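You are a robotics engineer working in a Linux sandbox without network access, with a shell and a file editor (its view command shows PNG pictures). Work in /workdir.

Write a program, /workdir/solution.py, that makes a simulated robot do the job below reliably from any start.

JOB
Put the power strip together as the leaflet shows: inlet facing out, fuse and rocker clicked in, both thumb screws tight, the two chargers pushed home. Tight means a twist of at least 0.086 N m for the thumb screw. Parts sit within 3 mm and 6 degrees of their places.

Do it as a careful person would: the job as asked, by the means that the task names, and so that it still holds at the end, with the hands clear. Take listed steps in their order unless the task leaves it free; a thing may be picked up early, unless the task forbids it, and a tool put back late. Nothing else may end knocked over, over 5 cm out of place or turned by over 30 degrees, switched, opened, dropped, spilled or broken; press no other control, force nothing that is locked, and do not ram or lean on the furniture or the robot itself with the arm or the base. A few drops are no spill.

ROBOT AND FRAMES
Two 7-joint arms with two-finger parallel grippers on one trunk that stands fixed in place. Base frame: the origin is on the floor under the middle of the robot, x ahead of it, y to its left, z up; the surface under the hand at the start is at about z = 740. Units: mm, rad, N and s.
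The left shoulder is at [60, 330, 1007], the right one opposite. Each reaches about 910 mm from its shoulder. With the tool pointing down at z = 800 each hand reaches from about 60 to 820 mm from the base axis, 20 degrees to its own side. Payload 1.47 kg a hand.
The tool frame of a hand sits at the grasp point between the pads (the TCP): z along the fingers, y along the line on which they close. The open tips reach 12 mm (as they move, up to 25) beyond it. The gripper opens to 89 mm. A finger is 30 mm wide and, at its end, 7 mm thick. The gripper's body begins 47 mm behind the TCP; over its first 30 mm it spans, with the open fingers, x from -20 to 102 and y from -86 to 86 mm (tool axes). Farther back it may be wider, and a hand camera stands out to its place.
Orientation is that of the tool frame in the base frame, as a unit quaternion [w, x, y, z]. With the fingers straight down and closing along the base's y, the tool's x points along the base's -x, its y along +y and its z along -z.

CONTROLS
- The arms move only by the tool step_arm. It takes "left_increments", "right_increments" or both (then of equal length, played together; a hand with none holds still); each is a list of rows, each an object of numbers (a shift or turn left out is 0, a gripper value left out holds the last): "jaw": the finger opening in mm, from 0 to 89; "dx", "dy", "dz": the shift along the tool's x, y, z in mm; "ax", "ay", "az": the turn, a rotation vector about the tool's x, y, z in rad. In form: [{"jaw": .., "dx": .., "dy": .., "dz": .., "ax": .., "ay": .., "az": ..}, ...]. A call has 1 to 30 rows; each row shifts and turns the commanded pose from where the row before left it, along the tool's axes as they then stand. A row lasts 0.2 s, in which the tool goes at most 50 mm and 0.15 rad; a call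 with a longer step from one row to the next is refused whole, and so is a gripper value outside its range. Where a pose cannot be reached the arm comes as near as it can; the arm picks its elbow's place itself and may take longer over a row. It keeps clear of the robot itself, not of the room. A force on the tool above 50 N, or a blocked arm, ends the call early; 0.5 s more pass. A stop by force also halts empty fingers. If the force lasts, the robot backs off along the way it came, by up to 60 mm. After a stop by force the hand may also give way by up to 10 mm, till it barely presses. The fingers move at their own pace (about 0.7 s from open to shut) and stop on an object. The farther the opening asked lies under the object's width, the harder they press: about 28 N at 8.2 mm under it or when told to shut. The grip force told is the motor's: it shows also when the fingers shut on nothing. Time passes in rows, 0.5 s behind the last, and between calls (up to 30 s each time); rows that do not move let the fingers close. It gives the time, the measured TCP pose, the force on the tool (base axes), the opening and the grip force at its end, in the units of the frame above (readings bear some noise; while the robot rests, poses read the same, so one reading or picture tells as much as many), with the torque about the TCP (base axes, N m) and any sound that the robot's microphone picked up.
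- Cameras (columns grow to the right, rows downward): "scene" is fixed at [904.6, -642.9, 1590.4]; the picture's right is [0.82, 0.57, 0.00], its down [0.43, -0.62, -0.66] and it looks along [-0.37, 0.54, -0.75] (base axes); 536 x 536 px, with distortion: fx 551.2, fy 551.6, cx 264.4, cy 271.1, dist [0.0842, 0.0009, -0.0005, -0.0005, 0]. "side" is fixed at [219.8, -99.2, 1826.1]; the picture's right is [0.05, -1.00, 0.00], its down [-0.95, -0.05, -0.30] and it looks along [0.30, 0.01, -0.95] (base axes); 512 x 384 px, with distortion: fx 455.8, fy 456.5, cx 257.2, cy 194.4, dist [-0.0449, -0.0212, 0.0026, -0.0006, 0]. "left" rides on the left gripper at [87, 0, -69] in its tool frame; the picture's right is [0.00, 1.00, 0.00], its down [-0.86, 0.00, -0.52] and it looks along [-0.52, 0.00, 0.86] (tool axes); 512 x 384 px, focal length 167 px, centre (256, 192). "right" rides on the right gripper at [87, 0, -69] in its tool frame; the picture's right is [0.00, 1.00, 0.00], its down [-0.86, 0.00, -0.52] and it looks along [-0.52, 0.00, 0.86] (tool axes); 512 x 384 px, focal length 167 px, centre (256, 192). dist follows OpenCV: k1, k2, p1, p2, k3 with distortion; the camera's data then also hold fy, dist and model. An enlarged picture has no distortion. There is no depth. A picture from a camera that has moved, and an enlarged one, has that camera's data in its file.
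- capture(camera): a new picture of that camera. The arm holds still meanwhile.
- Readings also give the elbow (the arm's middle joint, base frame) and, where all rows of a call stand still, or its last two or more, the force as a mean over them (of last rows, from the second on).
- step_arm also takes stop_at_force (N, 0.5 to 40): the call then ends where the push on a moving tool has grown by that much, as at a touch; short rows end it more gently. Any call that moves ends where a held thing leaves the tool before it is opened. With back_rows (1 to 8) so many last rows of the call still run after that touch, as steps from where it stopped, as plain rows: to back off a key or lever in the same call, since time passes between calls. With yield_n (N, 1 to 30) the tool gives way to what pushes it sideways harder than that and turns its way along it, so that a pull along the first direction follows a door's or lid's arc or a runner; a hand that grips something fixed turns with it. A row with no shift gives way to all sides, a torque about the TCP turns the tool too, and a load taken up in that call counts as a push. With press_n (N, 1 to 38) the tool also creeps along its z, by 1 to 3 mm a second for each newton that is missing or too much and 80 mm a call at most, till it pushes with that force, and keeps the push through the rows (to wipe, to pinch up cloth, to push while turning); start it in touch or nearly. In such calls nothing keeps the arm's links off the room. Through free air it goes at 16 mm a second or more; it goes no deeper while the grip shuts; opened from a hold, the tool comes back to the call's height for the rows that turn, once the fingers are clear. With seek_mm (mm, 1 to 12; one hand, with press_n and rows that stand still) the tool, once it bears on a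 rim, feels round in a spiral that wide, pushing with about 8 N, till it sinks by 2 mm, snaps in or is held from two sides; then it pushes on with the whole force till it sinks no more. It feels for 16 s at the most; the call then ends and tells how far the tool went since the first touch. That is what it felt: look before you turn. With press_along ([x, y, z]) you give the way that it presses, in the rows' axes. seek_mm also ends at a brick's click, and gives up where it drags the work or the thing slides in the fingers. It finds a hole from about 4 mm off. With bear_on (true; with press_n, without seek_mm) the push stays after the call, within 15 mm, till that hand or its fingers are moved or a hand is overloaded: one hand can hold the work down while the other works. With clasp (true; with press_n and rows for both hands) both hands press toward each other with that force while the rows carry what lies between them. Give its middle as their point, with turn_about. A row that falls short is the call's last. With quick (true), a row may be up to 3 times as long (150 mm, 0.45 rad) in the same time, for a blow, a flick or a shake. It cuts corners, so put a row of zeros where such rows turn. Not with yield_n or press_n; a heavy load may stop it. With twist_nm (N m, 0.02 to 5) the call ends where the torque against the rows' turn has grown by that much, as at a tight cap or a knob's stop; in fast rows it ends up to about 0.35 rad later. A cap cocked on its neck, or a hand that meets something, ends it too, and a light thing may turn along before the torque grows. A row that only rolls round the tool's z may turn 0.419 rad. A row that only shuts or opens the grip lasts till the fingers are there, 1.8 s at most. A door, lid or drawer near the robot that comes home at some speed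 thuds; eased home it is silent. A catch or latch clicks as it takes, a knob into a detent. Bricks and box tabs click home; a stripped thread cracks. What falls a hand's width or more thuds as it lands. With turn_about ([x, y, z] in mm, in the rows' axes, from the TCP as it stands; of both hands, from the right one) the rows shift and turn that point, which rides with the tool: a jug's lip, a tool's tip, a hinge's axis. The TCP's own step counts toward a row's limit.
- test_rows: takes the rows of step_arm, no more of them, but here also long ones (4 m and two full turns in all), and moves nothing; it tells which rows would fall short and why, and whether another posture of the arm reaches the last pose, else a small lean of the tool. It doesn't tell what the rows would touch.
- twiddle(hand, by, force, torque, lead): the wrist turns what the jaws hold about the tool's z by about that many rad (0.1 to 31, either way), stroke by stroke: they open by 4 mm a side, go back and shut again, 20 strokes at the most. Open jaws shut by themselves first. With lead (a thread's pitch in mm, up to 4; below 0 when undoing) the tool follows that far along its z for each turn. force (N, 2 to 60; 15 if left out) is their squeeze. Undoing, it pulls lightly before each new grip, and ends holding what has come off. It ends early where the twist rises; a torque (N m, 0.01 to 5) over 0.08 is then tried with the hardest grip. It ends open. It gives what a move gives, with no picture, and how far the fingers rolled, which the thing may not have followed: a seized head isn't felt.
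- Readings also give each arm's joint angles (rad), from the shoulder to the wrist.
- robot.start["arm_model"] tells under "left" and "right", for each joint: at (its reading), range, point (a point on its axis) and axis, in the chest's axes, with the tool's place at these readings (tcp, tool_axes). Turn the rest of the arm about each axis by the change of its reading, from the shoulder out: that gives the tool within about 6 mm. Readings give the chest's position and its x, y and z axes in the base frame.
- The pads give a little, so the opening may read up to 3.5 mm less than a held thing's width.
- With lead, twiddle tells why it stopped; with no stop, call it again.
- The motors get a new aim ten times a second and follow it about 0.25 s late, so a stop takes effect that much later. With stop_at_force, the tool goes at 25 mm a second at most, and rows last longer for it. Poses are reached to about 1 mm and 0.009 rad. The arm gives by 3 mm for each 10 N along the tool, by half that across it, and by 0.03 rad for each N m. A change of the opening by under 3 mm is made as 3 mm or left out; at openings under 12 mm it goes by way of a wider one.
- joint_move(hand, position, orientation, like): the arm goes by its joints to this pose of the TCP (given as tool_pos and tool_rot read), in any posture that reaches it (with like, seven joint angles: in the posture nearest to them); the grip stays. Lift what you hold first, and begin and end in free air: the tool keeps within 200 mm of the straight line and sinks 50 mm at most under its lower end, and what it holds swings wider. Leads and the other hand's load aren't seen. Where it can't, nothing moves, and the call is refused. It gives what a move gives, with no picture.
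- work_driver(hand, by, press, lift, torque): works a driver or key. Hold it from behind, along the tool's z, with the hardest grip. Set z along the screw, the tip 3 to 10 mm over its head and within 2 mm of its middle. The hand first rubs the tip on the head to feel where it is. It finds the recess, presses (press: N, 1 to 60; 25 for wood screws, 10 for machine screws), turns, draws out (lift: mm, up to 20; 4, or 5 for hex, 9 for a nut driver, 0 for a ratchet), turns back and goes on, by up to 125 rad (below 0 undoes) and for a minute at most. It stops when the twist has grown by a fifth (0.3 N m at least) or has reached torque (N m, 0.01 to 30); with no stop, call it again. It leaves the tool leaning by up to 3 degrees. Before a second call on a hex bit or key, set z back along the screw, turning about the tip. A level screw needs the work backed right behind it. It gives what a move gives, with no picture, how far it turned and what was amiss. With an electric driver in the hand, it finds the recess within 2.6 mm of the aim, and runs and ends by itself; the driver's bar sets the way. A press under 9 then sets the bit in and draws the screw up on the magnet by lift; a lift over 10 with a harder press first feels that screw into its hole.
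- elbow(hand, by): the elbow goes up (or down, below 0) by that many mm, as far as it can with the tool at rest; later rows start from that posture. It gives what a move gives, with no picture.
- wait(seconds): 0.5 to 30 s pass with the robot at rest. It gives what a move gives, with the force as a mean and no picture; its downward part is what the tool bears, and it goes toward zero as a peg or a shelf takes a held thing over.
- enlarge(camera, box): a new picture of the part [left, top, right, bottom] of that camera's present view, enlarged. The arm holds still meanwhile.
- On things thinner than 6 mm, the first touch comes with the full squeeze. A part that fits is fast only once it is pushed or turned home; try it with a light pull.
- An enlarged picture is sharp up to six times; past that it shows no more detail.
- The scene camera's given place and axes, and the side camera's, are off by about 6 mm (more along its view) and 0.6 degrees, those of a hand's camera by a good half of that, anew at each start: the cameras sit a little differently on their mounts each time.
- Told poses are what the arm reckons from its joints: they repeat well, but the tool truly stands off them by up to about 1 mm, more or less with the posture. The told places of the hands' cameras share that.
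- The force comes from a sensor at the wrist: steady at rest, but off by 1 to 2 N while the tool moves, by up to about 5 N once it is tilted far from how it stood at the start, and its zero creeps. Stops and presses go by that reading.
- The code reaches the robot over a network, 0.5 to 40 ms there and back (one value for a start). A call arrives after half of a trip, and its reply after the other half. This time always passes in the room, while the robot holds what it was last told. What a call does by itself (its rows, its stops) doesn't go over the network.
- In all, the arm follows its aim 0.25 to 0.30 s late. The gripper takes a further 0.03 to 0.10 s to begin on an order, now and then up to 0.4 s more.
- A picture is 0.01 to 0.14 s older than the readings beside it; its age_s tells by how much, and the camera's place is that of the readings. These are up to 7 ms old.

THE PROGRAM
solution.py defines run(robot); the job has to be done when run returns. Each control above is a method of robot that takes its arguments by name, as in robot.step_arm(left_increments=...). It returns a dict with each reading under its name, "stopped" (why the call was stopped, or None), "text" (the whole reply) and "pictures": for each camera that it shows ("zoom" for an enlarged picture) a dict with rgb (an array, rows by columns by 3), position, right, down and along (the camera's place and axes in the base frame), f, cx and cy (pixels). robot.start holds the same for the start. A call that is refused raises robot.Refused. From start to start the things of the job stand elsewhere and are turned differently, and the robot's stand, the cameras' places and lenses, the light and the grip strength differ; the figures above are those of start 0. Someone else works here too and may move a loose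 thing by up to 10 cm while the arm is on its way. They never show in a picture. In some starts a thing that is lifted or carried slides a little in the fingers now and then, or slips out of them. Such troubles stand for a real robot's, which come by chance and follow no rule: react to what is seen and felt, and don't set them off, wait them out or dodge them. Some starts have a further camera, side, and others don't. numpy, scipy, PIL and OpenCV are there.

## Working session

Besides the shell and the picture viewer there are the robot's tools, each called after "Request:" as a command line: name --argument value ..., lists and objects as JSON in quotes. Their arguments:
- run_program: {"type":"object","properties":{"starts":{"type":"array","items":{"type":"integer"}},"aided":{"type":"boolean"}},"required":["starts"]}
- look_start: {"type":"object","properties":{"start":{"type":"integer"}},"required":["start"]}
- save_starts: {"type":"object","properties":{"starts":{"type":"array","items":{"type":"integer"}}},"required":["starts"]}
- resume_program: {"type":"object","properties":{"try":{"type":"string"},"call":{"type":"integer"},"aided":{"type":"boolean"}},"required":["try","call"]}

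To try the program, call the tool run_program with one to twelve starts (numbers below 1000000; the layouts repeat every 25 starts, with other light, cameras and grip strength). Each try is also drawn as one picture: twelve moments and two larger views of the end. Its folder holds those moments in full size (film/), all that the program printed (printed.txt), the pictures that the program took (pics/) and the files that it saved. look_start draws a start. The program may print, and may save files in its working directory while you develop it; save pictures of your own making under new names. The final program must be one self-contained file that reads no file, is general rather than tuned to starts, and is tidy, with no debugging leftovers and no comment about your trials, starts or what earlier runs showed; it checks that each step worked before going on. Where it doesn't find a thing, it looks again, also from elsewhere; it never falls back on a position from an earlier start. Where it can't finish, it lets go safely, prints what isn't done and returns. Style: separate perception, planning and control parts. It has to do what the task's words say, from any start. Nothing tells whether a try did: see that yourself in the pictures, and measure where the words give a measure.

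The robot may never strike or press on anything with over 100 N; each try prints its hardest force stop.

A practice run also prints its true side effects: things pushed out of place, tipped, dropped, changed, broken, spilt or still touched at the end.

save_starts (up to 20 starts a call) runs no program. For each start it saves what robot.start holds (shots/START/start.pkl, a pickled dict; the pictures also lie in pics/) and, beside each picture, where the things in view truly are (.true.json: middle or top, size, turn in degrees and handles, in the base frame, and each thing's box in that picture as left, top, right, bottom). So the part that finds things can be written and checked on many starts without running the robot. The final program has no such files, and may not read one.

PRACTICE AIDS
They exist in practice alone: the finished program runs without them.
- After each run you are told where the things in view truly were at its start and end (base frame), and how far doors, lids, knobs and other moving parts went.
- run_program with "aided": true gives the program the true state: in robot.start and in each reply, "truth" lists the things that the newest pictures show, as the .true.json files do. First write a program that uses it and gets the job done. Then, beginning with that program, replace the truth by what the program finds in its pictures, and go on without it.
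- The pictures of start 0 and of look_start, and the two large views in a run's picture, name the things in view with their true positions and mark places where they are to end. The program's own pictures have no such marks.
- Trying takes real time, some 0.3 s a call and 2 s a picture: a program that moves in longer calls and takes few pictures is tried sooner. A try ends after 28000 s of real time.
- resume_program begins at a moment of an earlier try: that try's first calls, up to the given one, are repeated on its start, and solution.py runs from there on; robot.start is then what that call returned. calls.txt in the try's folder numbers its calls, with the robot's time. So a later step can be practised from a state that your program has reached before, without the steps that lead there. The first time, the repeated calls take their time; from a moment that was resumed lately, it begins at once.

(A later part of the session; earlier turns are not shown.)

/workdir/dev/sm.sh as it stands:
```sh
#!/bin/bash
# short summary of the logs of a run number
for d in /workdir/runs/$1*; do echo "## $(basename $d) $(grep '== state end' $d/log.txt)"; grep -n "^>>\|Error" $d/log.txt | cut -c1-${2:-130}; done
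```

Request:
run_program --starts '[1440,1432,1433,1435,1436,1438,1439,1443,1444,1445,1447,1448]' --aided true

```text
start 1440: the program ran to its end; ended at 2704 s after 2275 calls; force stops 0; side effects: none; picture: runs/024_start1440/film.png
truly, at the start (base frame, mm): copper earth bar middle [675.0, 190.0, 757.0], turned -90.0 degrees; brass contact rail middle [719.0, 190.0, 758.0], turned -90.0 degrees; brass contact rail middle [759.0, 160.0, 758.0], turned -103.0 degrees; mains inlet middle [639.0, 355.0, 752.0], turned -67.0 degrees; switch block middle [591.0, -46.0, 759.0], turned 39.0 degrees; socket cup middle [835.0, -402.0, 758.0], turned -99.0 degrees; socket cup middle [571.0, -432.0, 758.0], turned 125.0 degrees; socket cup middle [671.0, -373.0, 758.0], turned -180.0 degrees; socket cup middle [592.0, -318.0, 758.0], turned -83.0 degrees; strip cover middle [841.0, -21.0, 756.0], turned 92.0 degrees; cartridge fuse middle [546.0, -95.0, 743.0], turned -80.0 degrees; red rocker middle [527.0, -180.0, 748.0], turned 156.0 degrees; thumb screw middle [657.0, 181.0, 757.0], turned 83.0 degrees; thumb screw middle [754.0, -44.0, 749.0], turned 21.0 degrees; green charger middle [627.0, 64.0, 763.0], turned -160.0 degrees; yellow charger middle [521.0, 171.0, 758.0], turned -106.0 degrees
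truly, at the end (base frame, mm): copper earth bar middle [684.0, -169.0, 762.0], turned -90.0 degrees; brass contact rail middle [675.0, -169.0, 763.0], turned -90.0 degrees; brass contact rail middle [694.0, -169.0, 763.0], turned -90.0 degrees; mains inlet middle [684.0, 14.0, 765.0], turned -90.0 degrees; switch block middle [685.0, -54.0, 772.0], turned -90.0 degrees; socket cup middle [684.0, -192.0, 771.0], turned -90.0 degrees; socket cup middle [684.0, -146.0, 771.0], turned -90.0 degrees; socket cup middle [684.0, -100.0, 771.0], turned -90.0 degrees; socket cup middle [684.0, -238.0, 771.0], turned -90.0 degrees; strip cover middle [684.0, -130.0, 775.0], turned -90.0 degrees; cartridge fuse middle [684.0, -26.0, 766.0], turned -90.0 degrees; red rocker middle [685.0, -54.0, 793.0], turned -89.0 degrees; thumb screw middle [685.0, -275.0, 792.0], turned -90.0 degrees; thumb screw middle [684.0, -4.0, 792.0], turned -179.0 degrees; green charger middle [682.0, -92.0, 808.0], turned 167.0 degrees; yellow charger middle [521.0, 171.0, 758.0], turned -106.0 degrees

start 1432: the program ran to its end; ended at 1435 s after 882 calls; force stops 0; side effects: none; picture: runs/024_start1432/film.png
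truly, at the start (base frame, mm): copper earth bar middle [722.0, 455.0, 757.0], turned 117.0 degrees; brass contact rail middle [861.0, 234.0, 750.0], turned 94.0 degrees; brass contact rail middle [763.0, 255.0, 758.0], turned -89.0 degrees; mains inlet middle [619.0, 119.0, 752.0], turned 63.0 degrees; switch block middle [527.0, 144.0, 759.0], turned -53.0 degrees; socket cup middle [766.0, -197.0, 758.0], turned -92.0 degrees; socket cup middle [601.0, -91.0, 758.0], turned -177.0 degrees; socket cup middle [608.0, -160.0, 758.0], turned 88.0 degrees; socket cup middle [801.0, -346.0, 758.0], turned 2.0 degrees; strip cover middle [838.0, -48.0, 756.0], turned -88.0 degrees; cartridge fuse middle [548.0, 88.0, 743.0], turned -68.0 degrees; red rocker middle [548.0, -251.0, 748.0], turned 179.0 degrees; thumb screw middle [699.0, 330.0, 757.0], turned -104.0 degrees; thumb screw middle [549.0, 463.0, 749.0], turned -108.0 degrees; green charger middle [532.0, 350.0, 758.0], turned -112.0 degrees; yellow charger middle [573.0, 218.0, 758.0], turned -34.0 degrees
truly, at the end (base frame, mm): copper earth bar middle [684.0, -18.0, 762.0], turned 90.0 degrees; brass contact rail middle [675.0, -18.0, 763.0], turned 90.0 degrees; brass contact rail middle [694.0, -18.0, 763.0], turned -90.0 degrees; mains inlet middle [684.0, 165.0, 765.0], turned -90.0 degrees; switch block middle [684.0, 97.0, 772.0], turned 90.0 degrees; socket cup middle [684.0, -88.0, 771.0], turned -90.0 degrees; socket cup middle [684.0, 50.0, 771.0], turned 90.0 degrees; socket cup middle [684.0, 5.0, 771.0], turned 90.0 degrees; socket cup middle [685.0, -42.0, 771.0], turned 90.0 degrees; strip cover middle [684.0, 21.0, 775.0], turned -90.0 degrees; cartridge fuse middle [685.0, 125.0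, 766.0], turned -90.0 degrees; red rocker middle [684.0, 97.0, 793.0], turned -90.0 degrees; thumb screw middle [684.0, -124.0, 792.0], turned -163.0 degrees; thumb screw middle [684.0, 147.0, 792.0], turned 31.0 degrees; green charger middle [684.0, 50.0, 792.0], turned -90.0 degrees; yellow charger middle [684.0, -41.0, 792.0], turned -90.0 degrees

start 1433: the program ran to its end; ended at 1453 s after 876 calls; force stops 0; side effects: none; picture: runs/024_start1433/film.png
truly, at the start (base frame, mm): copper earth bar middle [711.0, 158.0, 754.0], turned 152.0 degrees; brass contact rail middle [505.0, 23.0, 750.0], turned -2.0 degrees; brass contact rail middle [462.0, 321.0, 750.0], turned -152.0 degrees; mains inlet middle [388.0, 67.0, 752.0], turned 96.0 degrees; switch block middle [393.0, -266.0, 759.0], turned -149.0 degrees; socket cup middle [713.0, -528.0, 758.0], turned -45.0 degrees; socket cup middle [432.0, -578.0, 758.0], turned -135.0 degrees; socket cup middle [511.0, -464.0, 758.0], turned -125.0 degrees; socket cup middle [595.0, -418.0, 758.0], turned 101.0 degrees; strip cover middle [635.0, -177.0, 756.0], turned -97.0 degrees; cartridge fuse middle [374.0, -171.0, 743.0], turned -105.0 degrees; red rocker middle [471.0, -193.0, 748.0], turned 90.0 degrees; thumb screw middle [717.0, -132.0, 749.0], turned 148.0 degrees; thumb screw middle [506.0, 189.0, 757.0], turned 135.0 degrees; green charger middle [426.0, -56.0, 758.0], turned -31.0 degrees; yellow charger middle [679.0, 38.0, 758.0], turned -61.0 degrees
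truly, at the end (base frame, mm): copper earth bar middle [535.0, -219.0, 762.0], turned 90.0 degrees; brass contact rail middle [525.0, -219.0, 763.0], turned 90.0 degrees; brass contact rail middle [544.0, -219.0, 763.0], turned -90.0 degrees; mains inlet middle [534.0, -36.0, 765.0], turned -90.0 degrees; switch block middle [534.0, -105.0, 772.0], turned -90.0 degrees; socket cup middle [534.0, -289.0, 771.0], turned 90.0 degrees; socket cup middle [534.0, -197.0, 771.0], turned 90.0 degrees; socket cup middle [534.0, -243.0, 771.0], turned 90.0 degrees; socket cup middle [534.0, -150.0, 771.0], turned -90.0 degrees; strip cover middle [534.0, -180.0, 775.0], turned -90.0 degrees; cartridge fuse middle [534.0, -76.0, 766.0], turned -90.0 degrees; red rocker middle [534.0, -105.0, 793.0], turned -90.0 degrees; thumb screw middle [535.0, -325.0, 792.0], turned -75.0 degrees; thumb screw middle [534.0, -54.0, 792.0], turned 63.0 degrees; green charger middle [534.0, -150.0, 792.0], turned 90.0 degrees; yellow charger middle [534.0, -243.0, 792.0], turned -90.0 degrees

start 1435: the program ran to its end; ended at 1130 s after 645 calls; force stops 0; side effects: none; picture: runs/024_start1435/film.png
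truly, at the start (base frame, mm): copper earth bar middle [511.0, 329.0, 757.0], turned -89.0 degrees; brass contact rail middle [730.0, 345.0, 750.0], turned -23.0 degrees; brass contact rail middle [613.0, 340.0, 758.0], turned -90.0 degrees; mains inlet middle [362.0, 18.0, 752.0], turned -17.0 degrees; switch block middle [462.0, 97.0, 759.0], turned -142.0 degrees; socket cup middle [516.0, -186.0, 758.0], turned 74.0 degrees; socket cup middle [415.0, -315.0, 758.0], turned -133.0 degrees; socket cup middle [710.0, -98.0, 758.0], turned -169.0 degrees; socket cup middle [495.0, -403.0, 758.0], turned 40.0 degrees; strip cover middle [624.0, -45.0, 756.0], turned 87.0 degrees; cartridge fuse middle [407.0, 93.0, 743.0], turned -74.0 degrees; red rocker middle [377.0, -124.0, 748.0], turned -50.0 degrees; thumb screw middle [461.0, 0.0, 749.0], turned -110.0 degrees; thumb screw middle [436.0, 200.0, 749.0], turned 69.0 degrees; green charger middle [356.0, 284.0, 758.0], turned -180.0 degrees; yellow charger middle [703.0, 172.0, 758.0], turned -113.0 degrees
truly, at the end (base frame, mm): copper earth bar middle [535.0, -19.0, 762.0], turned 90.0 degrees; brass contact rail middle [525.0, -19.0, 763.0], turned 90.0 degrees; brass contact rail middle [544.0, -19.0, 763.0], turned -90.0 degrees; mains inlet middle [535.0, 165.0, 765.0], turned -90.0 degrees; switch block middle [535.0, 96.0, 772.0], turned 90.0 degrees; socket cup middle [535.0, 50.0, 771.0], turned -90.0 degrees; socket cup middle [535.0, -42.0, 771.0], turned 90.0 degrees; socket cup middle [534.0, -88.0, 771.0], turned 90.0 degrees; socket cup middle [535.0, 4.0, 771.0], turned -90.0 degrees; strip cover middle [534.0, 20.0, 775.0], turned -90.0 degrees; cartridge fuse middle [534.0, 124.0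, 766.0], turned 90.0 degrees; red rocker middle [535.0, 96.0, 793.0], turned 90.0 degrees; thumb screw middle [534.0, -125.0, 792.0], turned -72.0 degrees; thumb screw middle [534.0, 146.0, 792.0], turned 63.0 degrees; green charger middle [534.0, 50.0, 792.0], turned -90.0 degrees; yellow charger middle [534.0, -42.0, 792.0], turned -90.0 degrees

start 1436: the program ran to its end; ended at 2479 s after 1598 calls; force stops 0; side effects: none; picture: runs/024_start1436/film.png
truly, at the start (base frame, mm): copper earth bar middle [605.0, 274.0, 757.0], turned 78.0 degrees; brass contact rail middle [745.0, 226.0, 750.0], turned 91.0 degrees; brass contact rail middle [663.0, 190.0, 758.0], turned -90.0 degrees; mains inlet middle [462.0, 62.0, 752.0], turned -173.0 degrees; switch block middle [430.0, -308.0, 759.0], turned -48.0 degrees; socket cup middle [469.0, -217.0, 758.0], turned 111.0 degrees; socket cup middle [711.0, -389.0, 758.0], turned 55.0 degrees; socket cup middle [521.0, -418.0, 758.0], turned 28.0 degrees; socket cup middle [447.0, -476.0, 758.0], turned -157.0 degrees; strip cover middle [683.0, -145.0, 756.0], turned -96.0 degrees; cartridge fuse middle [461.0, -71.0, 743.0], turned -97.0 degrees; red rocker middle [503.0, -4.0, 748.0], turned -144.0 degrees; thumb screw middle [552.0, 331.0, 749.0], turned 160.0 degrees; thumb screw middle [567.0, 62.0, 752.0], turned -162.0 degrees; green charger middle [438.0, 182.0, 758.0], turned 107.0 degrees; yellow charger middle [431.0, 120.0, 758.0], turned 177.0 degrees
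truly, at the end (base frame, mm): copper earth bar middle [591.0, -178.0, 760.0], turned 88.0 degrees; brass contact rail middle [575.0, -168.0, 763.0], turned 90.0 degrees; brass contact rail middle [594.0, -167.0, 771.0], turned -90.0 degrees; mains inlet middle [585.0, 15.0, 765.0], turned -90.0 degrees; switch block middle [585.0, -53.0, 772.0], turned 90.0 degrees; socket cup middle [584.0, -99.0, 772.0], turned -90.0 degrees; socket cup middle [721.0, -139.0, 758.0], turned -90.0 degrees; socket cup middle [720.0, -239.0, 758.0], turned -90.0 degrees; socket cup middle [460.0, -219.0, 758.0], turned 91.0 degrees; strip cover middle [589.0, -587.0, 756.0], turned 30.0 degrees; cartridge fuse middle [585.0, -25.0, 766.0], turned 90.0 degrees; red rocker middle [503.0, -4.0, 748.0], turned -144.0 degrees; thumb screw middle [552.0, 331.0, 749.0], turned 160.0 degrees; thumb screw middle [567.0, 62.0, 752.0], turned -162.0 degrees; green charger middle [438.0, 182.0, 758.0], turned 107.0 degrees; yellow charger middle [431.0, 120.0, 758.0], turned 177.0 degrees

start 1438: the program ran to its end; ended at 1169 s after 678 calls; force stops 0; side effects: none; picture: runs/024_start1438/film.png
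truly, at the start (base frame, mm): copper earth bar middle [625.0, 290.0, 757.0], turned -90.0 degrees; brass contact rail middle [652.0, 329.0, 758.0], turned 87.0 degrees; brass contact rail middle [686.0, 164.0, 750.0], turned -178.0 degrees; mains inlet middle [483.0, 287.0, 752.0], turned -9.0 degrees; switch block middle [474.0, 351.0, 759.0], turned -48.0 degrees; socket cup middle [529.0, -89.0, 758.0], turned 89.0 degrees; socket cup middle [543.0, -395.0, 758.0], turned -175.0 degrees; socket cup middle [540.0, -268.0, 758.0], turned 108.0 degrees; socket cup middle [689.0, -298.0, 758.0], turned -85.0 degrees; strip cover middle [731.0, -84.0, 756.0], turned -90.0 degrees; cartridge fuse middle [520.0, -30.0, 753.0], turned -90.0 degrees; red rocker middle [520.0, 53.0, 748.0], turned -62.0 degrees; thumb screw middle [534.0, 410.0, 749.0], turned 49.0 degrees; thumb screw middle [776.0, 297.0, 749.0], turned -56.0 degrees; green charger middle [489.0, 126.0, 758.0], turned 70.0 degrees; yellow charger middle [606.0, 475.0, 758.0], turned -114.0 degrees
truly, at the end (base frame, mm): copper earth bar middle [635.0, -69.0, 762.0], turned 90.0 degrees; brass contact rail middle [625.0, -69.0, 763.0], turned 90.0 degrees; brass contact rail middle [644.0, -69.0, 763.0], turned -90.0 degrees; mains inlet middle [634.0, 114.0, 765.0], turned -90.0 degrees; switch block middle [634.0, 46.0, 772.0], turned 90.0 degrees; socket cup middle [634.0, -92.0, 771.0], turned -90.0 degrees; socket cup middle [634.0, -138.0, 771.0], turned 90.0 degrees; socket cup middle [634.0, 0.0, 771.0], turned -90.0 degrees; socket cup middle [634.0, -46.0, 771.0], turned 90.0 degrees; strip cover middle [634.0, -30.0, 775.0], turned -90.0 degrees; cartridge fuse middle [634.0, 74.0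, 766.0], turned -90.0 degrees; red rocker middle [634.0, 46.0, 793.0], turned -90.0 degrees; thumb screw middle [634.0, -175.0, 792.0], turned -79.0 degrees; thumb screw middle [634.0, 96.0, 792.0], turned 99.0 degrees; green charger middle [633.0, 0.0, 791.0], turned 90.0 degrees; yellow charger middle [633.0, -92.0, 791.0], turned 90.0 degrees

start 1439: the program ran to its end; ended at 1132 s after 603 calls; force stops 0; side effects: none; picture: runs/024_start1439/film.png
truly, at the start (base frame, mm): copper earth bar middle [524.0, 185.0, 757.0], turned -90.0 degrees; brass contact rail middle [367.0, 64.0, 750.0], turned -97.0 degrees; brass contact rail middle [611.0, 135.0, 758.0], turned 94.0 degrees; mains inlet middle [373.0, -285.0, 752.0], turned -14.0 degrees; switch block middle [470.0, -312.0, 759.0], turned 109.0 degrees; socket cup middle [432.0, -455.0, 758.0], turned 6.0 degrees; socket cup middle [559.0, -561.0, 758.0], turned -5.0 degrees; socket cup middle [449.0, -248.0, 758.0], turned -38.0 degrees; socket cup middle [501.0, -429.0, 758.0], turned -129.0 degrees; strip cover middle [640.0, -137.0, 756.0], turned -95.0 degrees; cartridge fuse middle [414.0, -53.0, 743.0], turned -84.0 degrees; red rocker middle [462.0, -83.0, 748.0], turned -144.0 degrees; thumb screw middle [529.0, 311.0, 749.0], turned -94.0 degrees; thumb screw middle [705.0, 55.0, 749.0], turned 120.0 degrees; green charger middle [429.0, 312.0, 758.0], turned 12.0 degrees; yellow charger middle [390.0, 225.0, 758.0], turned 94.0 degrees
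truly, at the end (base frame, mm): copper earth bar middle [534.0, -169.0, 762.0], turned 90.0 degrees; brass contact rail middle [544.0, -169.0, 763.0], turned 90.0 degrees; brass contact rail middle [525.0, -169.0, 763.0], turned -90.0 degrees; mains inlet middle [534.0, 14.0, 765.0], turned -90.0 degrees; switch block middle [534.0, -54.0, 772.0], turned -90.0 degrees; socket cup middle [534.0, -192.0, 771.0], turned -90.0 degrees; socket cup middle [534.0, -238.0, 771.0], turned -90.0 degrees; socket cup middle [534.0, -101.0, 771.0], turned 90.0 degrees; socket cup middle [534.0, -147.0, 771.0], turned 90.0 degrees; strip cover middle [534.0, -130.0, 775.0], turned -90.0 degrees; cartridge fuse middle [535.0, -26.0, 766.0], turned -90.0 degrees; red rocker middle [534.0, -54.0, 793.0], turned -89.0 degrees; thumb screw middle [534.0, -4.0, 792.0], turned 64.0 degrees; thumb screw middle [535.0, -275.0, 792.0], turned -178.0 degrees; green charger middle [533.0, -101.0, 792.0], turned -90.0 degrees; yellow charger middle [534.0, -192.0, 792.0], turned 90.0 degrees

start 1443: the program ran to its end; ended at 421 s after 524 calls; force stops 0; side effects: none; picture: runs/024_start1443/film.png
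truly, at the start (base frame, mm): copper earth bar middle [510.0, 115.0, 749.0], turned -172.0 degrees; brass contact rail middle [619.0, 240.0, 758.0], turned -90.0 degrees; brass contact rail middle [736.0, 261.0, 755.0], turned -175.0 degrees; mains inlet middle [783.0, -33.0, 752.0], turned -170.0 degrees; switch block middle [443.0, -232.0, 759.0], turned -173.0 degrees; socket cup middle [784.0, -353.0, 758.0], turned 87.0 degrees; socket cup middle [508.0, -281.0, 758.0], turned 141.0 degrees; socket cup middle [550.0, -470.0, 758.0], turned 86.0 degrees; socket cup middle [457.0, -384.0, 758.0], turned 169.0 degrees; strip cover middle [698.0, -97.0, 756.0], turned -92.0 degrees; cartridge fuse middle [448.0, -151.0, 743.0], turned -95.0 degrees; red rocker middle [519.0, -55.0, 748.0], turned -65.0 degrees; thumb screw middle [442.0, 66.0, 749.0], turned 75.0 degrees; thumb screw middle [694.0, 326.0, 749.0], turned 98.0 degrees; green charger middle [575.0, 368.0, 758.0], turned 9.0 degrees; yellow charger middle [461.0, 199.0, 759.0], turned 137.0 degrees
truly, at the end (base frame, mm): copper earth bar middle [569.0, -118.0, 761.0], turned 90.0 degrees; brass contact rail middle [619.0, 240.0, 758.0], turned -90.0 degrees; brass contact rail middle [736.0, 261.0, 755.0], turned -175.0 degrees; mains inlet middle [783.0, -33.0, 752.0], turned -170.0 degrees; switch block middle [443.0, -232.0, 759.0], turned -173.0 degrees; socket cup middle [784.0, -353.0, 758.0], turned 87.0 degrees; socket cup middle [508.0, -281.0, 758.0], turned 141.0 degrees; socket cup middle [550.0, -470.0, 758.0], turned 86.0 degrees; socket cup middle [457.0, -384.0, 758.0], turned 169.0 degrees; strip cover middle [698.0, -97.0, 756.0], turned -92.0 degrees; cartridge fuse middle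 [448.0, -151.0, 743.0], turned -95.0 degrees; red rocker middle [519.0, -55.0, 748.0], turned -65.0 degrees; thumb screw middle [442.0, 66.0, 749.0], turned 75.0 degrees; thumb screw middle [694.0, 326.0, 749.0], turned 98.0 degrees; green charger middle [575.0, 368.0, 758.0], turned 9.0 degrees; yellow charger middle [461.0, 199.0, 759.0], turned 137.0 degrees

start 1444: the program ran to its end; ended at 1219 s after 652 calls; force stops 0; side effects: none; picture: runs/024_start1444/film.png
truly, at the start (base frame, mm): copper earth bar middle [710.0, 211.0, 749.0], turned 90.0 degrees; brass contact rail middle [644.0, 93.0, 758.0], turned 91.0 degrees; brass contact rail middle [775.0, 137.0, 750.0], turned -116.0 degrees; mains inlet middle [473.0, -51.0, 752.0], turned 102.0 degrees; switch block middle [664.0, -246.0, 759.0], turned 82.0 degrees; socket cup middle [616.0, -417.0, 758.0], turned -3.0 degrees; socket cup middle [629.0, -553.0, 758.0], turned -98.0 degrees; socket cup middle [791.0, -496.0, 758.0], turned -79.0 degrees; socket cup middle [685.0, -359.0, 758.0], turned -141.0 degrees; strip cover middle [740.0, -152.0, 756.0], turned -91.0 degrees; cartridge fuse middle [464.0, -208.0, 743.0], turned -104.0 degrees; red rocker middle [439.0, 63.0, 748.0], turned -127.0 degrees; thumb screw middle [653.0, -103.0, 749.0], turned 38.0 degrees; thumb screw middle [411.0, -47.0, 749.0], turned -36.0 degrees; green charger middle [433.0, 154.0, 758.0], turned 23.0 degrees; yellow charger middle [615.0, 310.0, 758.0], turned 87.0 degrees
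truly, at the end (base frame, mm): copper earth bar middle [584.0, -169.0, 762.0], turned 90.0 degrees; brass contact rail middle [594.0, -170.0, 763.0], turned 90.0 degrees; brass contact rail middle [575.0, -169.0, 763.0], turned -90.0 degrees; mains inlet middle [585.0, 14.0, 765.0], turned -90.0 degrees; switch block middle [584.0, -54.0, 772.0], turned -90.0 degrees; socket cup middle [584.0, -100.0, 771.0], turned 90.0 degrees; socket cup middle [584.0, -146.0, 771.0], turned 90.0 degrees; socket cup middle [584.0, -238.0, 771.0], turned -90.0 degrees; socket cup middle [584.0, -193.0, 771.0], turned -90.0 degrees; strip cover middle [584.0, -131.0, 775.0], turned -90.0 degrees; cartridge fuse middle [585.0, -26.0, 766.0], turned -90.0 degrees; red rocker middle [584.0, -54.0, 793.0], turned 89.0 degrees; thumb screw middle [585.0, -275.0, 792.0], turned -61.0 degrees; thumb screw middle [584.0, -4.0, 792.0], turned 92.0 degrees; green charger middle [583.0, -100.0, 792.0], turned 90.0 degrees; yellow charger middle [583.0, -193.0, 792.0], turned 90.0 degrees

start 1445: the program ran to its end; ended at 1097 s after 623 calls; force stops 0; side effects: none; picture: runs/024_start1445/film.png
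truly, at the start (base frame, mm): copper earth bar middle [575.0, 140.0, 757.0], turned -90.0 degrees; brass contact rail middle [619.0, 140.0, 758.0], turned -90.0 degrees; brass contact rail middle [759.0, 101.0, 750.0], turned 76.0 degrees; mains inlet middle [426.0, 248.0, 752.0], turned 114.0 degrees; switch block middle [433.0, 35.0, 759.0], turned 79.0 degrees; socket cup middle [768.0, -477.0, 758.0], turned 143.0 degrees; socket cup middle [546.0, -410.0, 758.0], turned -49.0 degrees; socket cup middle [659.0, -369.0, 758.0], turned 16.0 degrees; socket cup middle [450.0, -379.0, 758.0], turned -70.0 degrees; strip cover middle [738.0, -259.0, 756.0], turned -90.0 degrees; cartridge fuse middle [474.0, -80.0, 743.0], turned -113.0 degrees; red rocker middle [489.0, -284.0, 748.0], turned 21.0 degrees; thumb screw middle [418.0, -184.0, 749.0], turned 26.0 degrees; thumb screw middle [649.0, -247.0, 749.0], turned -125.0 degrees; green charger middle [660.0, 153.0, 766.0], turned -117.0 degrees; yellow charger middle [436.0, 168.0, 758.0], turned 96.0 degrees
truly, at the end (base frame, mm): copper earth bar middle [585.0, -219.0, 762.0], turned 90.0 degrees; brass contact rail middle [594.0, -219.0, 763.0], turned 90.0 degrees; brass contact rail middle [575.0, -219.0, 763.0], turned 90.0 degrees; mains inlet middle [584.0, -35.0, 765.0], turned -90.0 degrees; switch block middle [584.0, -104.0, 772.0], turned -90.0 degrees; socket cup middle [584.0, -288.0, 771.0], turned 90.0 degrees; socket cup middle [584.0, -150.0, 771.0], turned 90.0 degrees; socket cup middle [584.0, -241.0, 771.0], turned 90.0 degrees; socket cup middle [584.0, -196.0, 771.0], turned 90.0 degrees; strip cover middle [584.0, -180.0, 775.0], turned -90.0 degrees; red rocker middle [584.0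, -104.0, 793.0], turned -90.0 degrees; thumb screw middle [585.0, -325.0, 792.0], turned -86.0 degrees; thumb screw middle [584.0, -54.0, 792.0], turned 120.0 degrees; green charger middle [583.0, -150.0, 792.0], turned 90.0 degrees; yellow charger middle [584.0, -241.0, 792.0], turned 90.0 degrees

start 1447: the program ran to its end; ended at 1257 s after 713 calls; force stops 0; side effects: none; picture: runs/024_start1447/film.png
truly, at the start (base frame, mm): copper earth bar middle [508.0, 330.0, 755.0], turned 94.0 degrees; brass contact rail middle [596.0, 188.0, 758.0], turned -92.0 degrees; brass contact rail middle [785.0, 223.0, 750.0], turned -146.0 degrees; mains inlet middle [387.0, 15.0, 752.0], turned 51.0 degrees; switch block middle [387.0, -283.0, 759.0], turned -151.0 degrees; socket cup middle [447.0, -505.0, 758.0], turned -148.0 degrees; socket cup middle [548.0, -405.0, 758.0], turned 4.0 degrees; socket cup middle [532.0, -549.0, 758.0], turned -162.0 degrees; socket cup middle [406.0, -353.0, 758.0], turned 48.0 degrees; strip cover middle [669.0, -130.0, 756.0], turned -91.0 degrees; cartridge fuse middle [437.0, -242.0, 743.0], turned -82.0 degrees; red rocker middle [436.0, 58.0, 748.0], turned 109.0 degrees; thumb screw middle [342.0, 41.0, 749.0], turned 106.0 degrees; thumb screw middle [605.0, -163.0, 749.0], turned 18.0 degrees; green charger middle [398.0, 190.0, 758.0], turned 78.0 degrees; yellow charger middle [401.0, -67.0, 758.0], turned -5.0 degrees
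truly, at the end (base frame, mm): copper earth bar middle [535.0, -169.0, 762.0], turned -90.0 degrees; brass contact rail middle [544.0, -169.0, 763.0], turned -90.0 degrees; brass contact rail middle [525.0, -169.0, 763.0], turned 90.0 degrees; mains inlet middle [535.0, 14.0, 765.0], turned -90.0 degrees; switch block middle [535.0, -54.0, 772.0], turned 90.0 degrees; socket cup middle [535.0, -147.0, 771.0], turned 90.0 degrees; socket cup middle [534.0, -100.0, 771.0], turned 90.0 degrees; socket cup middle [534.0, -238.0, 771.0], turned -90.0 degrees; socket cup middle [535.0, -192.0, 771.0], turned 90.0 degrees; strip cover middle [535.0, -130.0, 775.0], turned -90.0 degrees; cartridge fuse middle [535.0, -26.0, 766.0], turned 90.0 degrees; red rocker middle [535.0, -54.0, 793.0], turned -89.0 degrees; thumb screw middle [535.0, -4.0, 792.0], turned -58.0 degrees; thumb screw middle [535.0, -275.0, 792.0], turned -110.0 degrees; green charger middle [534.0, -100.0, 792.0], turned 90.0 degrees; yellow charger middle [535.0, -192.0, 791.0], turned -90.0 degrees

start 1448: the program ran to its end; ended at 1113 s after 630 calls; force stops 0; side effects: none; picture: runs/024_start1448/film.png
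truly, at the start (base frame, mm): copper earth bar middle [588.0, 275.0, 756.0], turned -86.0 degrees; brass contact rail middle [726.0, 146.0, 750.0], turned -97.0 degrees; brass contact rail middle [663.0, 140.0, 758.0], turned -90.0 degrees; mains inlet middle [495.0, -103.0, 752.0], turned 27.0 degrees; switch block middle [748.0, 3.0, 759.0], turned -113.0 degrees; socket cup middle [826.0, -464.0, 758.0], turned -153.0 degrees; socket cup middle [465.0, -503.0, 758.0], turned 78.0 degrees; socket cup middle [616.0, -468.0, 758.0], turned -32.0 degrees; socket cup middle [522.0, -384.0, 758.0], turned 29.0 degrees; strip cover middle [713.0, -204.0, 756.0], turned -96.0 degrees; cartridge fuse middle [432.0, -119.0, 743.0], turned -80.0 degrees; red rocker middle [430.0, -296.0, 748.0], turned 116.0 degrees; thumb screw middle [486.0, -230.0, 749.0], turned 123.0 degrees; thumb screw middle [687.0, 4.0, 749.0], turned -149.0 degrees; green charger middle [406.0, 136.0, 758.0], turned -180.0 degrees; yellow charger middle [459.0, 303.0, 758.0], turned -137.0 degrees
truly, at the end (base frame, mm): copper earth bar middle [585.0, -219.0, 762.0], turned -90.0 degrees; brass contact rail middle [575.0, -219.0, 763.0], turned 90.0 degrees; brass contact rail middle [594.0, -219.0, 763.0], turned 90.0 degrees; mains inlet middle [586.0, -36.0, 765.0], turned -90.0 degrees; switch block middle [585.0, -104.0, 772.0], turned -90.0 degrees; socket cup middle [584.0, -288.0, 771.0], turned -90.0 degrees; socket cup middle [585.0, -196.0, 771.0], turned -90.0 degrees; socket cup middle [585.0, -150.0, 771.0], turned 90.0 degrees; socket cup middle [584.0, -242.0, 771.0], turned -90.0 degrees; strip cover middle [585.0, -180.0, 775.0], turned -90.0 degrees; cartridge fuse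 middle [586.0, -76.0, 766.0], turned 90.0 degrees; red rocker middle [585.0, -104.0, 793.0], turned -90.0 degrees; thumb screw middle [585.0, -54.0, 792.0], turned 166.0 degrees; thumb screw middle [585.0, -325.0, 792.0], turned -166.0 degrees; green charger middle [584.0, -150.0, 791.0], turned 90.0 degrees; yellow charger middle [584.0, -243.0, 792.0], turned -90.0 degrees
```

```bash
cd /workdir; dev/sm.sh 024 100; grep "TRUE cartridge" runs/024_start1445/log.txt | tail -2
```

```text
## 024_start1432 == state end call 879 cpu 205
325:>> switch block: a part isn't where it was
619:>> cover: the cover doesn't sit as it should
671:>> cover: the cover doesn't go into its seat
846:>> thumb screw: the thumb screw isn't seen to stand in its hole
1156:>> The power strip is assembled.
## 024_start1433 == state end call 873 cpu 230
191:>> rail: the part slipped from the fingers
672:>> rocker: the fingers shut to 0.0 mm, not on the rocker
694:>> rocker: the hand met something on its way down
1095:>> The power strip is assembled.
## 024_start1435 == state end call 632 cpu 157
694:>> green charger: a move fell short: out of reach
714:>> green charger: a move fell short: out of reach
733:>> green charger: a move fell short: out of reach
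852:>> The power strip is assembled.
## 024_start1436 == state end call 1597 cpu 412
127:>> earth bar: the part slipped from the fingers
155:>> earth bar: a move fell short: out of reach
228:>> earth bar: no grip on the earth bar was found
255:>> earth bar: no grip on the earth bar was found
302:>> earth bar: a part isn't where it was
493:>> rail: the rail doesn't go into its seat
579:>> rail: the rail doesn't go into its seat
661:>> rail: the rail doesn't go into its seat
742:>> rail: the rail doesn't go into its seat
824:>> rail: the rail doesn't go into its seat
872:>> rail: a part isn't where it was
946:>> rail: the rail doesn't go into its seat
1224:>> socket cup: the socket cup doesn't go into its seat
1318:>> socket cup: the socket cup doesn't go into its seat
1409:>> socket cup: the socket cup doesn't go into its seat
1456:>> socket cup: a part isn't where it was
1530:>> socket cup: the socket cup doesn't go into its seat
1562:>> socket cup: the switch block doesn't sit as it should
1693:>> socket cup: the socket cup doesn't go into its seat
1782:>> socket cup: the socket cup doesn't go into its seat
1874:>> socket cup: the socket cup doesn't go into its seat
1961:>> socket cup: the socket cup doesn't go into its seat
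1962:>> Giving up: the socket cup doesn't go into its seat
1971:>> Not done: socket cup, socket cup, socket cup, cover, rocker, thumb screw, thumb screw, green
## 024_start1438 == state end call 676 cpu 170
880:>> The power strip is assembled.
## 024_start1439 == state end call 601 cpu 149
814:>> The power strip is assembled.
## 024_start1440 == state end call 2275 cpu 576
465:>> socket cup: the part slipped from the fingers
618:>> cover: the hand met something on its way down
690:>> cover: the part slipped from the fingers
1086:>> green charger: the green charger doesn't sit as it should
1146:>> green charger: the green charger wasn't found
1206:>> green charger: the green charger wasn't found
1266:>> green charger: the green charger wasn't found
1326:>> green charger: the green charger wasn't found
1386:>> green charger: the green charger wasn't found
1446:>> green charger: the green charger wasn't found
1505:>> green charger: the green charger wasn't found
1565:>> green charger: the green charger wasn't found
1625:>> green charger: the green charger wasn't found
1626:>> Giving up: the green charger wasn't found
1629:>> Not done: green charger, yellow charger
## 024_start1443 == state end call 524 cpu 188
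137:>> earth bar: the part slipped from the fingers
161:>> earth bar: no grip on the earth bar was found
223:>> earth bar: the fingers shut to 0.0 mm, not on the earth bar
248:>> earth bar: no grip on the earth bar was found
274:>> earth bar: the fingers shut to 0.0 mm, not on the earth bar
304:>> earth bar: a move fell short: stopped in row 3 (left hand): the held thing left the tool; the
341:>> earth bar: the fingers shut to 0.0 mm, not on the earth bar
388:>> earth bar: the fingers shut to 0.0 mm, not on the earth bar
429:>> earth bar: the fingers shut to 0.0 mm, not on the earth bar
473:>> earth bar: the fingers shut to 0.0 mm, not on the earth bar
474:>> Giving up: the fingers shut to 0.0 mm, not on the earth bar
478:>> Not done: earth bar, rail, rail, fuse, switch block, inlet, socket cup, socket cup, socket cu
## 024_start1444 == state end call 651 cpu 161
158:>> rail: the part slipped from the fingers
440:>> socket cup: the part slipped from the fingers
867:>> The power strip is assembled.
## 024_start1445 == state end call 621 cpu 137
832:>> The power strip is assembled.
## 024_start1447 == state end call 711 cpu 176
443:>> socket cup: the part slipped from the fingers
873:>> yellow charger: the yellow charger isn't made out between the fingers
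935:>> The power strip is assembled.
## 024_start1448 == state end call 628 cpu 144
632:>> thumb screw: a part isn't where it was
814:>> The power strip is assembled.
  TRUE cartridge fuse [586. -75. 766. -90.   5.]
  TRUE cartridge fuse [585. -75. 766. -90.   5.]
```

```bash
cd /workdir && sed -n 100,345p runs/024_start1443/log.txt | grep -v "ident#.* \(thumb\|fuse\|cradle\|inlet\|socket\|cover\)\|rescan \(socket\|thumb\|fuse\|rocker\|switch\|cover\|inlet\|rail\|yellow\|green\)\|follow \(rocker\|cover\)" | cut -c1-165
```

```text
  #141 t93.5 join r n0 j  [ 649.4 -425.8 1026.3] F [ 0.4 -0.3  0. ] w 88.8 0.0 dq 0.05
== state 0 call 156 cpu 67
STEP 0 earth bar
mount left [-1.87  1.58  1.46 -0.2  -0.02 -0.1 ] [0.02 0.01 0.03 0.03 0.08 0.03]
mount right [ 3.53  4.24 -6.44  0.11 -0.11  0.23] [0.02 0.01 0.04 0.03 0.1  0.03]
table [ 382.44 -729.01] [1075.55  568.46] [('base', 584, -80, 747, 0.77), ('rack', 585, 240, 740, 0.78), ('green ', 574, 367, 758, 0.72), ('rail', 618, 240, 758, 0.8
 plan earth bar [511.57 115.08 749.53] 2.2s ('right', 'w', 13.5, 'lean', 0, 0, 'cost', 2.43, True, array([ 0.  ,  0.  , 24.91]))
  #157 t100.5 join r n0 j  [510.7 115.1 823.9] F [0.2 0.1 0.2] w 88.8 0.0 dq 0.02
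  fit#158 follow earth bar e0.91 c0.86 seen1.00 d [ 0.16 -1.34  0.09] [-0.01 -0.   -0.08] at [511.74 113.74 749.63] 
  fit#159 follow thumb screw e0.80 c0.89 seen0.78 d [ 0.2  -1.21  0.07] [ 0.02 -0.    0.33] at [443.98  64.74 748.91] 
  fit#160 follow yellow charger e0.68 c0.91 seen0.97 d [ 0.8  -0.86  0.13] [-1.89 -2.56  0.32] at [462.89 198.24 759.14] 
  #161 t103.9 step r n4 j27.5  [511.6 114.8 824.6] F [0.4 0.1 0.1] w 27.5 0.0 
  #162 t104.6 step r n1 j  [511.5 113.6 824.4] F [0.3 0.1 0.2] w 27.5 0.0 
  #163 t107.2 step r n10 j {'stop_at_force': 5} [511.9 113.9 773.6] F [ 0.1 -0.1  0.4] w 27.5 0.1 
  #164 t108.5 step r n3 j0.0  [512.  113.9 773.9] F [-0.1  0.   0.5] w 14.0 27.8 
  #165 t110.3 step r n6 j  [511.5 114.  822.8] F [ 0.2 -0.1  0. ] w 14.0 27.9 
  TRUE copper earth bar [ 510.  115.  798. -172.    0.]
  fit#166 held earth bar e0.92 c0.93 seen0.84 d [-0.32 -0.47 -0.02] [-0.16 -0.02 -0.2 ] at [511.38 113.44 797.71] 0.92/0.91
  #167 t111.3 join r n0 j  [511.9 113.  862.7] F [ 0.3 -0.2 -0.3] w 14.0 28.0 dq 0.00
  #168 t113.7 join r n0 j  [ 584.6 -118.4  848.8] F [0.2 0.2 0.3] w 0.0 22.4 dq 0.00 stopped (right hand): the held thing left the tool
>> earth bar: the part slipped from the fingers
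  FORGET earth bar [ 584. -118.  824.] assemble
  #169 t115.0 step r n4 j  [ 584.6 -118.2  879.6] F [ 0.2 -0.1  0.3] w 0.0 23.5 
  #170 t116.6 step r n5 j  [ 584.1 -117.6  923.5] F [0.4 0.  0.2] w 0.0 22.7 
  #171 t118.8 step r n5 j89.0  [ 584.2 -117.6  923.5] F [ 0.3 -0.1  0.2] w 88.8 0.1 
  #172 t120.2 join r n0 j  [ 510.8 -118.4  986.6] F [0.5 0.  0.5] w 88.8 0.0 dq 0.17
  TRUE copper earth bar [ 569. -121.  762.   91.   67.]
  ident#180 yellow charger e0.65 c0.87 seen0.97 s0.59 [462. 199. 759.] [ 0.98 -0.   -0.17]
  ident#182 earth bar e0.92 c1.00 seen0.99 s0.92 [ 570. -122.  758.] [0.01 1.   0.01]
== state 0b call 189 cpu 79
STEP 0 earth bar
 plan earth bar [ 570.12 -122.03  758.22] 6.1s None
  FORGET earth bar [ 570. -122.  758.] bring
>> earth bar: no grip on the earth bar was found
  #190 t132.4 step r n5 j  [ 511.2 -118.8 1031.6] F [0.5 0.1 0.3] w 88.8 0.1 
  #191 t133.5 join r n0 j  [ 436.7 -118.3  987.1] F [ 0.4 -0.1  0.2] w 88.8 0.0 dq 0.02
  ident#197 yellow charger e0.62 c0.87 seen1.00 s0.56 [462. 200. 759.] [ 0.98  0.   -0.18]
  ident#199 earth bar e0.85 c1.00 seen1.00 s0.85 [ 577. -122.  765.] [-0.02 -0.1   0.99]
== state 0c call 210 cpu 86
STEP 0 earth bar
 plan earth bar [ 576.62 -122.3   764.92] 2.2s ('right', 'w', 13.5, 'lean', 9, 15, 'cost', 3.04, True, array([-11.39,   0.  ,  24.83]))
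  #211 t143.6 join r n0 j  [ 568.9 -121.4  840.9] F [-0.2  0.1  0.4] w 88.8 0.1 dq 0.06
  fit#214 follow earth bar e0.81 c0.89 seen0.99 d [-2.43  5.93  2.09] [ -0.68 -13.69   0.28] at [ 574.19 -116.38  767.  ] 
 plan earth bar [ 574.19 -116.38  767.  ] 2.0s ('right', 'w', 13.5, 'lean', 35, 15, 'cost', 3.25, True, array([-11.39,   0.  ,  24.83]))
  #215 t150.5 join r n0 j  [ 569.2 -115.3  843.4] F [ 0.7 -0.3  0.3] w 88.8 0.1 dq 0.02
  fit#218 follow earth bar e0.80 c0.73 seen0.89 d [ 0.55 -5.64 -2.12] [-0.78  8.82 -0.04] at [ 574.74 -122.02  764.88] 
 plan earth bar [ 574.74 -122.02  764.88] 1.3s ('left', 'w', 13.5, 'lean', 26, 15, 'cost', 2.9, True, array([11.39,  0.  , 24.83]))
  #219 t153.6 join r n0 j  [ 488.2 -459.1  969.7] F [ 0.1 -0.3 -0.6] w 88.8 0.1 dq 0.01
  #220 t155.3 join r n0 j  [ 289.4 -469.9 1019.7] F [ 0.1 -0.2  0.5] w 88.8 0.1 dq 0.02
  #221 t157.3 join l n0 j  [558.1 313.7 995.8] F [-0.1  0.3  0.3] w 88.8 0.0 dq 0.05
  #222 t159.0 join l n0 j  [ 573.7 -121.1  842.3] F [-0.2  1.   0.5] w 88.8 0.0 dq 0.03
  fit#225 follow earth bar e0.70 c0.55 seen1.00 d [-0.62  0.96  0.15] [ 2.31 -2.4   0.35] at [ 574.12 -121.06  765.03] 
  #226 t162.6 join l n0 j  [557.8 314.5 995.6] F [0.2 0.3 0.4] w 88.8 0.1 dq 0.09
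  #227 t165.1 join l n0 j  [ 290.   469.6 1019.6] F [ 0.2  0.1 -0.1] w 88.8 0.0 dq 0.02
  #228 t168.5 join r n0 j  [570.3 -47.2 896.9] F [-0.1 -0.3  0.1] w 88.8 0.1 dq 0.02
  fit#235 rescan earth bar e0.83 c0.93 seen0.98 d [ 3.37 -0.02 -2.44] [ 0.23 13.23 -0.23] at [ 577.49 -121.08  762.58] 
  #243 t177.7 join r n0 j  [ 289.4 -470.  1020. ] F [0.3 0.1 0.4] w 88.8 0.1 dq 0.01
  #244 t180.3 join l n0 j  [557.3 314.2 995.1] F [0.2 0.4 0.2] w 88.8 0.0 dq 0.05
  #245 t182.8 join l n0 j  [ 575.  -119.4  842.4] F [0.1 0.9 0.4] w 88.8 0.0 dq 0.03
  fit#248 follow earth bar e0.67 c0.65 seen0.99 d [-2.93 -0.3   2.82] [  1.98 -15.16   1.11] at [ 574.56 -121.38  765.4 ] 
  #249 t186.7 step l n4 j27.5  [ 574.5 -120.3  842.1] F [0.1 0.9 0.4] w 27.5 0.0 
  #250 t187.7 step l n2 j  [ 572.5 -122.   842.6] F [0.3 1.  0.6] w 27.5 0.1 
  #251 t190.2 step l n10 j {'stop_at_force': 5} [ 571.7 -121.8  792.7] F [0.  1.1 0.9] w 27.5 0.1 
  #252 t191.5 step l n3 j0.0  [ 571.7 -121.8  792.7] F [-0.1  1.   0.8] w 0.0 23.3 
  #253 t193.1 step l n3 j27.5  [ 571.7 -121.8  792.7] F [0.1 1.  0.8] w 28.1 0.0 
>> earth bar: the fingers shut to 0.0 mm, not on the earth bar
  #254 t194.7 step l n5 j  [ 571.8 -121.4  837.2] F [0.  1.2 0.6] w 28.1 0.0 
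  #255 t196.6 step l n4 j89.0  [ 572.1 -121.7  837.6] F [0.  0.9 0.7] w 88.8 0.0 
  #256 t198.4 join l n0 j  [556.9 321.5 994.9] F [0.2 0.2 0.2] w 88.8 0.1 dq 0.04
  #257 t200.1 join l n0 j  [ 289.   470.1 1020. ] F [0.2 0.3 0.1] w 88.8 0.2 dq 0.02
  #258 t202.4 join r n0 j  [ 497.6 -123.5  986.8] F [ 0.4 -0.1  0.4] w 88.8 0.0 dq 0.02
  ident#266 yellow charger e0.62 c0.87 seen0.98 s0.56 [462. 199. 759.] [ 0.98 -0.   -0.17]
  fit#268 rescan earth bar e0.69 c0.62 seen1.00 d [-0.16 -0.76  1.13] [-1.97  8.01 -0.21] at [ 574.4  -122.14  766.53] 
  ident#269 earth bar e0.75 c0.88 seen0.96 s0.68 [ 570. -122.  755.] [ 0.    0.99 -0.1 ]
== state 0d call 277 cpu 107
STEP 0 earth bar
 plan earth bar [ 569.62 -122.14  755.43] 1.2s None
  FORGET earth bar [ 570. -122.  755.] bring
>> earth bar: no grip on the earth bar was found
  #278 t215.5 step r n5 j  [ 498.  -121.6 1032. ] F [ 0.2 -0.1  0.2] w 88.8 0.1 
  #279 t216.7 join r n0 j  [ 424.  -123.2  986.5] F [ 0.3 -0.2  0.1] w 88.8 0.0 dq 0.03
  ident#285 yellow charger e0.59 c0.88 seen1.00 s0.54 [462. 200. 759.] [ 0.98  0.   -0.17]
  ident#287 earth bar e0.82 c1.00 seen0.97 s0.82 [ 576. -122.  764.] [-0.03 -0.15  0.99]
== state 0e call 295 cpu 113
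STEP 0 earth bar
 plan earth bar [ 576.48 -121.9   764.42] 0.7s ('right', 'w', 13.5, 'lean', 22, 30, 'cost', 3.29, True, array([-11.75,   0.  ,  24.14]))
  #296 t226.2 join r n0 j  [ 574.3 -121.   840.2] F [-0.6 -0.2  0.2] w 88.8 0.1 dq 0.04
  fit#299 follow earth bar e0.74 c0.88 seen1.00 d [-0.82 -2.43  0.94] [ 1.86 -1.74  1.29] at [ 575.67 -124.33  765.36] 
  #300 t228.5 step r n4 j27.5  [ 574.3 -121.   840.3] F [-0.5 -0.3  0. ] w 27.5 0.0 
  #301 t229.3 step r n1 j  [ 572.6 -124.7  840.7] F [-0.3 -0.4  0.1] w 27.5 0.2 
  #302 t231.8 step r n10 j {'stop_at_force': 5} [ 573.4 -124.1  791.7] F [-0.4 -0.2 -0.2] w 27.5 0.0 
  #303 t233.4 step r n3 j0.0  [ 573.4 -124.1  791.7] F [-0.4 -0.2  0. ] w 0.0 23.2 
  #304 t234.9 step r n3 j27.5  [ 573.4 -124.1  791.7] F [-0.4 -0.2 -0.1] w 28.1 0.0 
>> earth bar: the fingers shut to 0.0 mm, not on the earth bar
  #305 t236.5 step r n5 j  [ 573.2 -124.2  837.4] F [-0.2 -0.3 -0.1] w 28.1 0.1 
  #306 t238.2 step r n4 j89.0  [ 573.1 -124.   836.8] F [-0.2 -0.2 -0.2] w 88.8 0.0 
  #307 t242.7 join r n0 j  [ 499.7 -123.8  986.7] F [ 0.2 -0.1  0.1] w 88.8 0.0 dq 0.08
  ident#315 yellow charger e0.62 c0.87 seen0.97 s0.57 [462. 199. 759.] [ 0.98 -0.   -0.17]
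  fit#317 rescan earth bar e0.81 c0.99 seen1.00 d [ 1.85  0.98 -2.76] [-0.6  10.2  -0.92] at [ 577.52 -123.35  762.61] 
== state 0f call 324 cpu 122
STEP 0 earth bar
 plan earth bar [ 577.52 -123.35  762.61] 0.7s ('left', 'w', 13.5, 'lean', 30, 30, 'cost', 3.51, True, array([-11.75,   0.  ,  24.14]))
  #325 t253.4 join r n0 j  [ 291.1 -469.3 1020.2] F [-0.2 -0.3  0. ] w 88.8 0.0 dq 0.02
  #326 t255.2 join l n0 j  [560.1 314.2 987.1] F [0.1 0.4 0.4] w 88.8 0.1 dq 0.03
  #327 t256.8 join l n0 j  [ 576.  -123.6  839.2] F [0.3 1.  0.6] w 88.8 0.1 dq 0.01
  fit#330 follow earth bar e0.79 c0.76 seen0.87 d [-2.34  2.07  0.01] [0.   0.01 0.13] at [ 575.18 -121.28  762.62] 
  #331 t259.6 step l n4 j27.5  [ 575.7 -123.6  839.4] F [0.1 1.1 0.7] w 27.5 0.2 
  #332 t260.4 step l n1 j  [ 573.1 -121.6  839.3] F [0.  1.  0.6] w 27.5 0.0 
  #333 t262.9 step l n10 j {'stop_at_force': 5} [ 573.2 -121.5  790. ] F [0.  1.1 1.2] w 27.5 0.1 
  #334 t264.0 step l n3 j0.0  [ 573.  -121.6  790.6] F [0.2 1.1 2.2] w 0.0 21.5  stopped in row 3 (left hand): the held thing left the tool
>> earth bar: a move fell short: stopped in row 3 (left hand): the held thing left the tool; the commanded pose is now the measured one
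  #335 t264.9 step l n5 j  [ 573.3 -121.4  801.3] F [0.  1.1 0.7] w 0.0 22.4  stopped in row 3 (left hand): the held thing left the tool
  #336 t266.6 join l n0 j  [564.7 317.5 972. ] F [0.  0.3 0.6] w 0.0 22.7 dq 0.05
  #337 t268.4 join l n0 j  [ 289.2  469.8 1019.7] F [0.5 0.1 0. ] w 0.0 22.3 dq 0.02
  #338 t270.7 join r n0 j  [ 499.7 -122.4  987.5] F [ 0.2 -0.1 -0.1] w 88.8 0.1 dq 0.02
  TRUE copper earth bar [ 569. -120.  762.   91.   67.]
  ident#346 yellow charger e0.63 c0.87 seen0.97 s0.56 [462. 199. 759.] [ 0.98 -0.   -0.17]
  fit#348 rescan earth bar e0.78 c1.00 seen1.00 d [2.07 1.41 0.01] [ 0.   -0.01 -0.11] at [ 577.25 -119.87  762.63] 
== state 0g call 356 cpu 130
STEP 0 earth bar
 plan earth bar [ 577.25 -119.87  762.63] 0.9s ('right', 'w', 2.6, 'lean', 0, 0, 'cost', 3.55, True, array([ 0.  ,  0.  , 26.41]))
  #357 t281.3 join r n0 j  [ 577.5 -119.9  839.3] F [-0.2  0.  -0.3] w 88.8 0.0 dq 0.02
  fit#360 follow earth bar e0.87 c0.96 seen0.56 d [ 0.87 -2.17 -3.55] [-2.38  4.6  -0.62] at [ 578.12 -122.04  759.08] 
 plan earth bar [ 578.12 -122.04  759.08] 1.1s ('right', 'w', 2.6, 'lean', 5, 0, 'cost', 3.83, True, array([ 0.  ,  0.  , 28.41]))
  #361 t287.2 join r n0 j  [ 581.1 -120.8  838.1] F [-0.5  0.1 -0.1] w 88.8 0.0 dq 0.01
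  fit#364 follow earth bar e0.82 c0.84 seen1.00 d [-0.4  -0.25  3.55] [ 2.33 -4.61 -0.58] at [ 577.72 -122.29  762.63] 
  #365 t290.2 step r n4 j16.6  [ 581.1 -120.9  838. ] F [-0.4  0.1 -0.1] w 16.5 0.1 
  #366 t290.9 step r n1 j  [ 577.3 -122.7  837. ] F [-0.1  0.1  0. ] w 16.5 0.2 
  #367 t293.4 step r n10 j {'stop_at_force': 5} [ 577.4 -122.1  791.6] F [-0.3  0.   0.6] w 16.5 0.0 
  #368 t294.6 step r n2 j0.0  [ 578.1 -122.7  791.7] F [-0.5 -0.1  0.3] w 0.0 22.6 
  #369 t295.7 step r n2 j16.6  [ 578.  -122.7  791.8] F [-0.6 -0.1  0.8] w 16.7 0.1 
>> earth bar: the fingers shut to 0.0 mm, not on the earth bar
  #370 t297.3 step r n5 j  [ 577.7 -122.9  836.6] F [-0.2 -0.1  0.3] w 16.7 0.1 
  #371 t299.0 step r n4 j89.0  [ 577.9 -122.9  836.7] F [-0.3  0.   0.2] w 88.8 0.0 
  #372 t301.4 join r n0 j  [ 504.1 -122.8  987. ] F [ 0.  -0.1  0.9] w 88.8 0.0 dq 0.16
  TRUE copper earth bar [ 571. -119.  761.   90.   56.]
```

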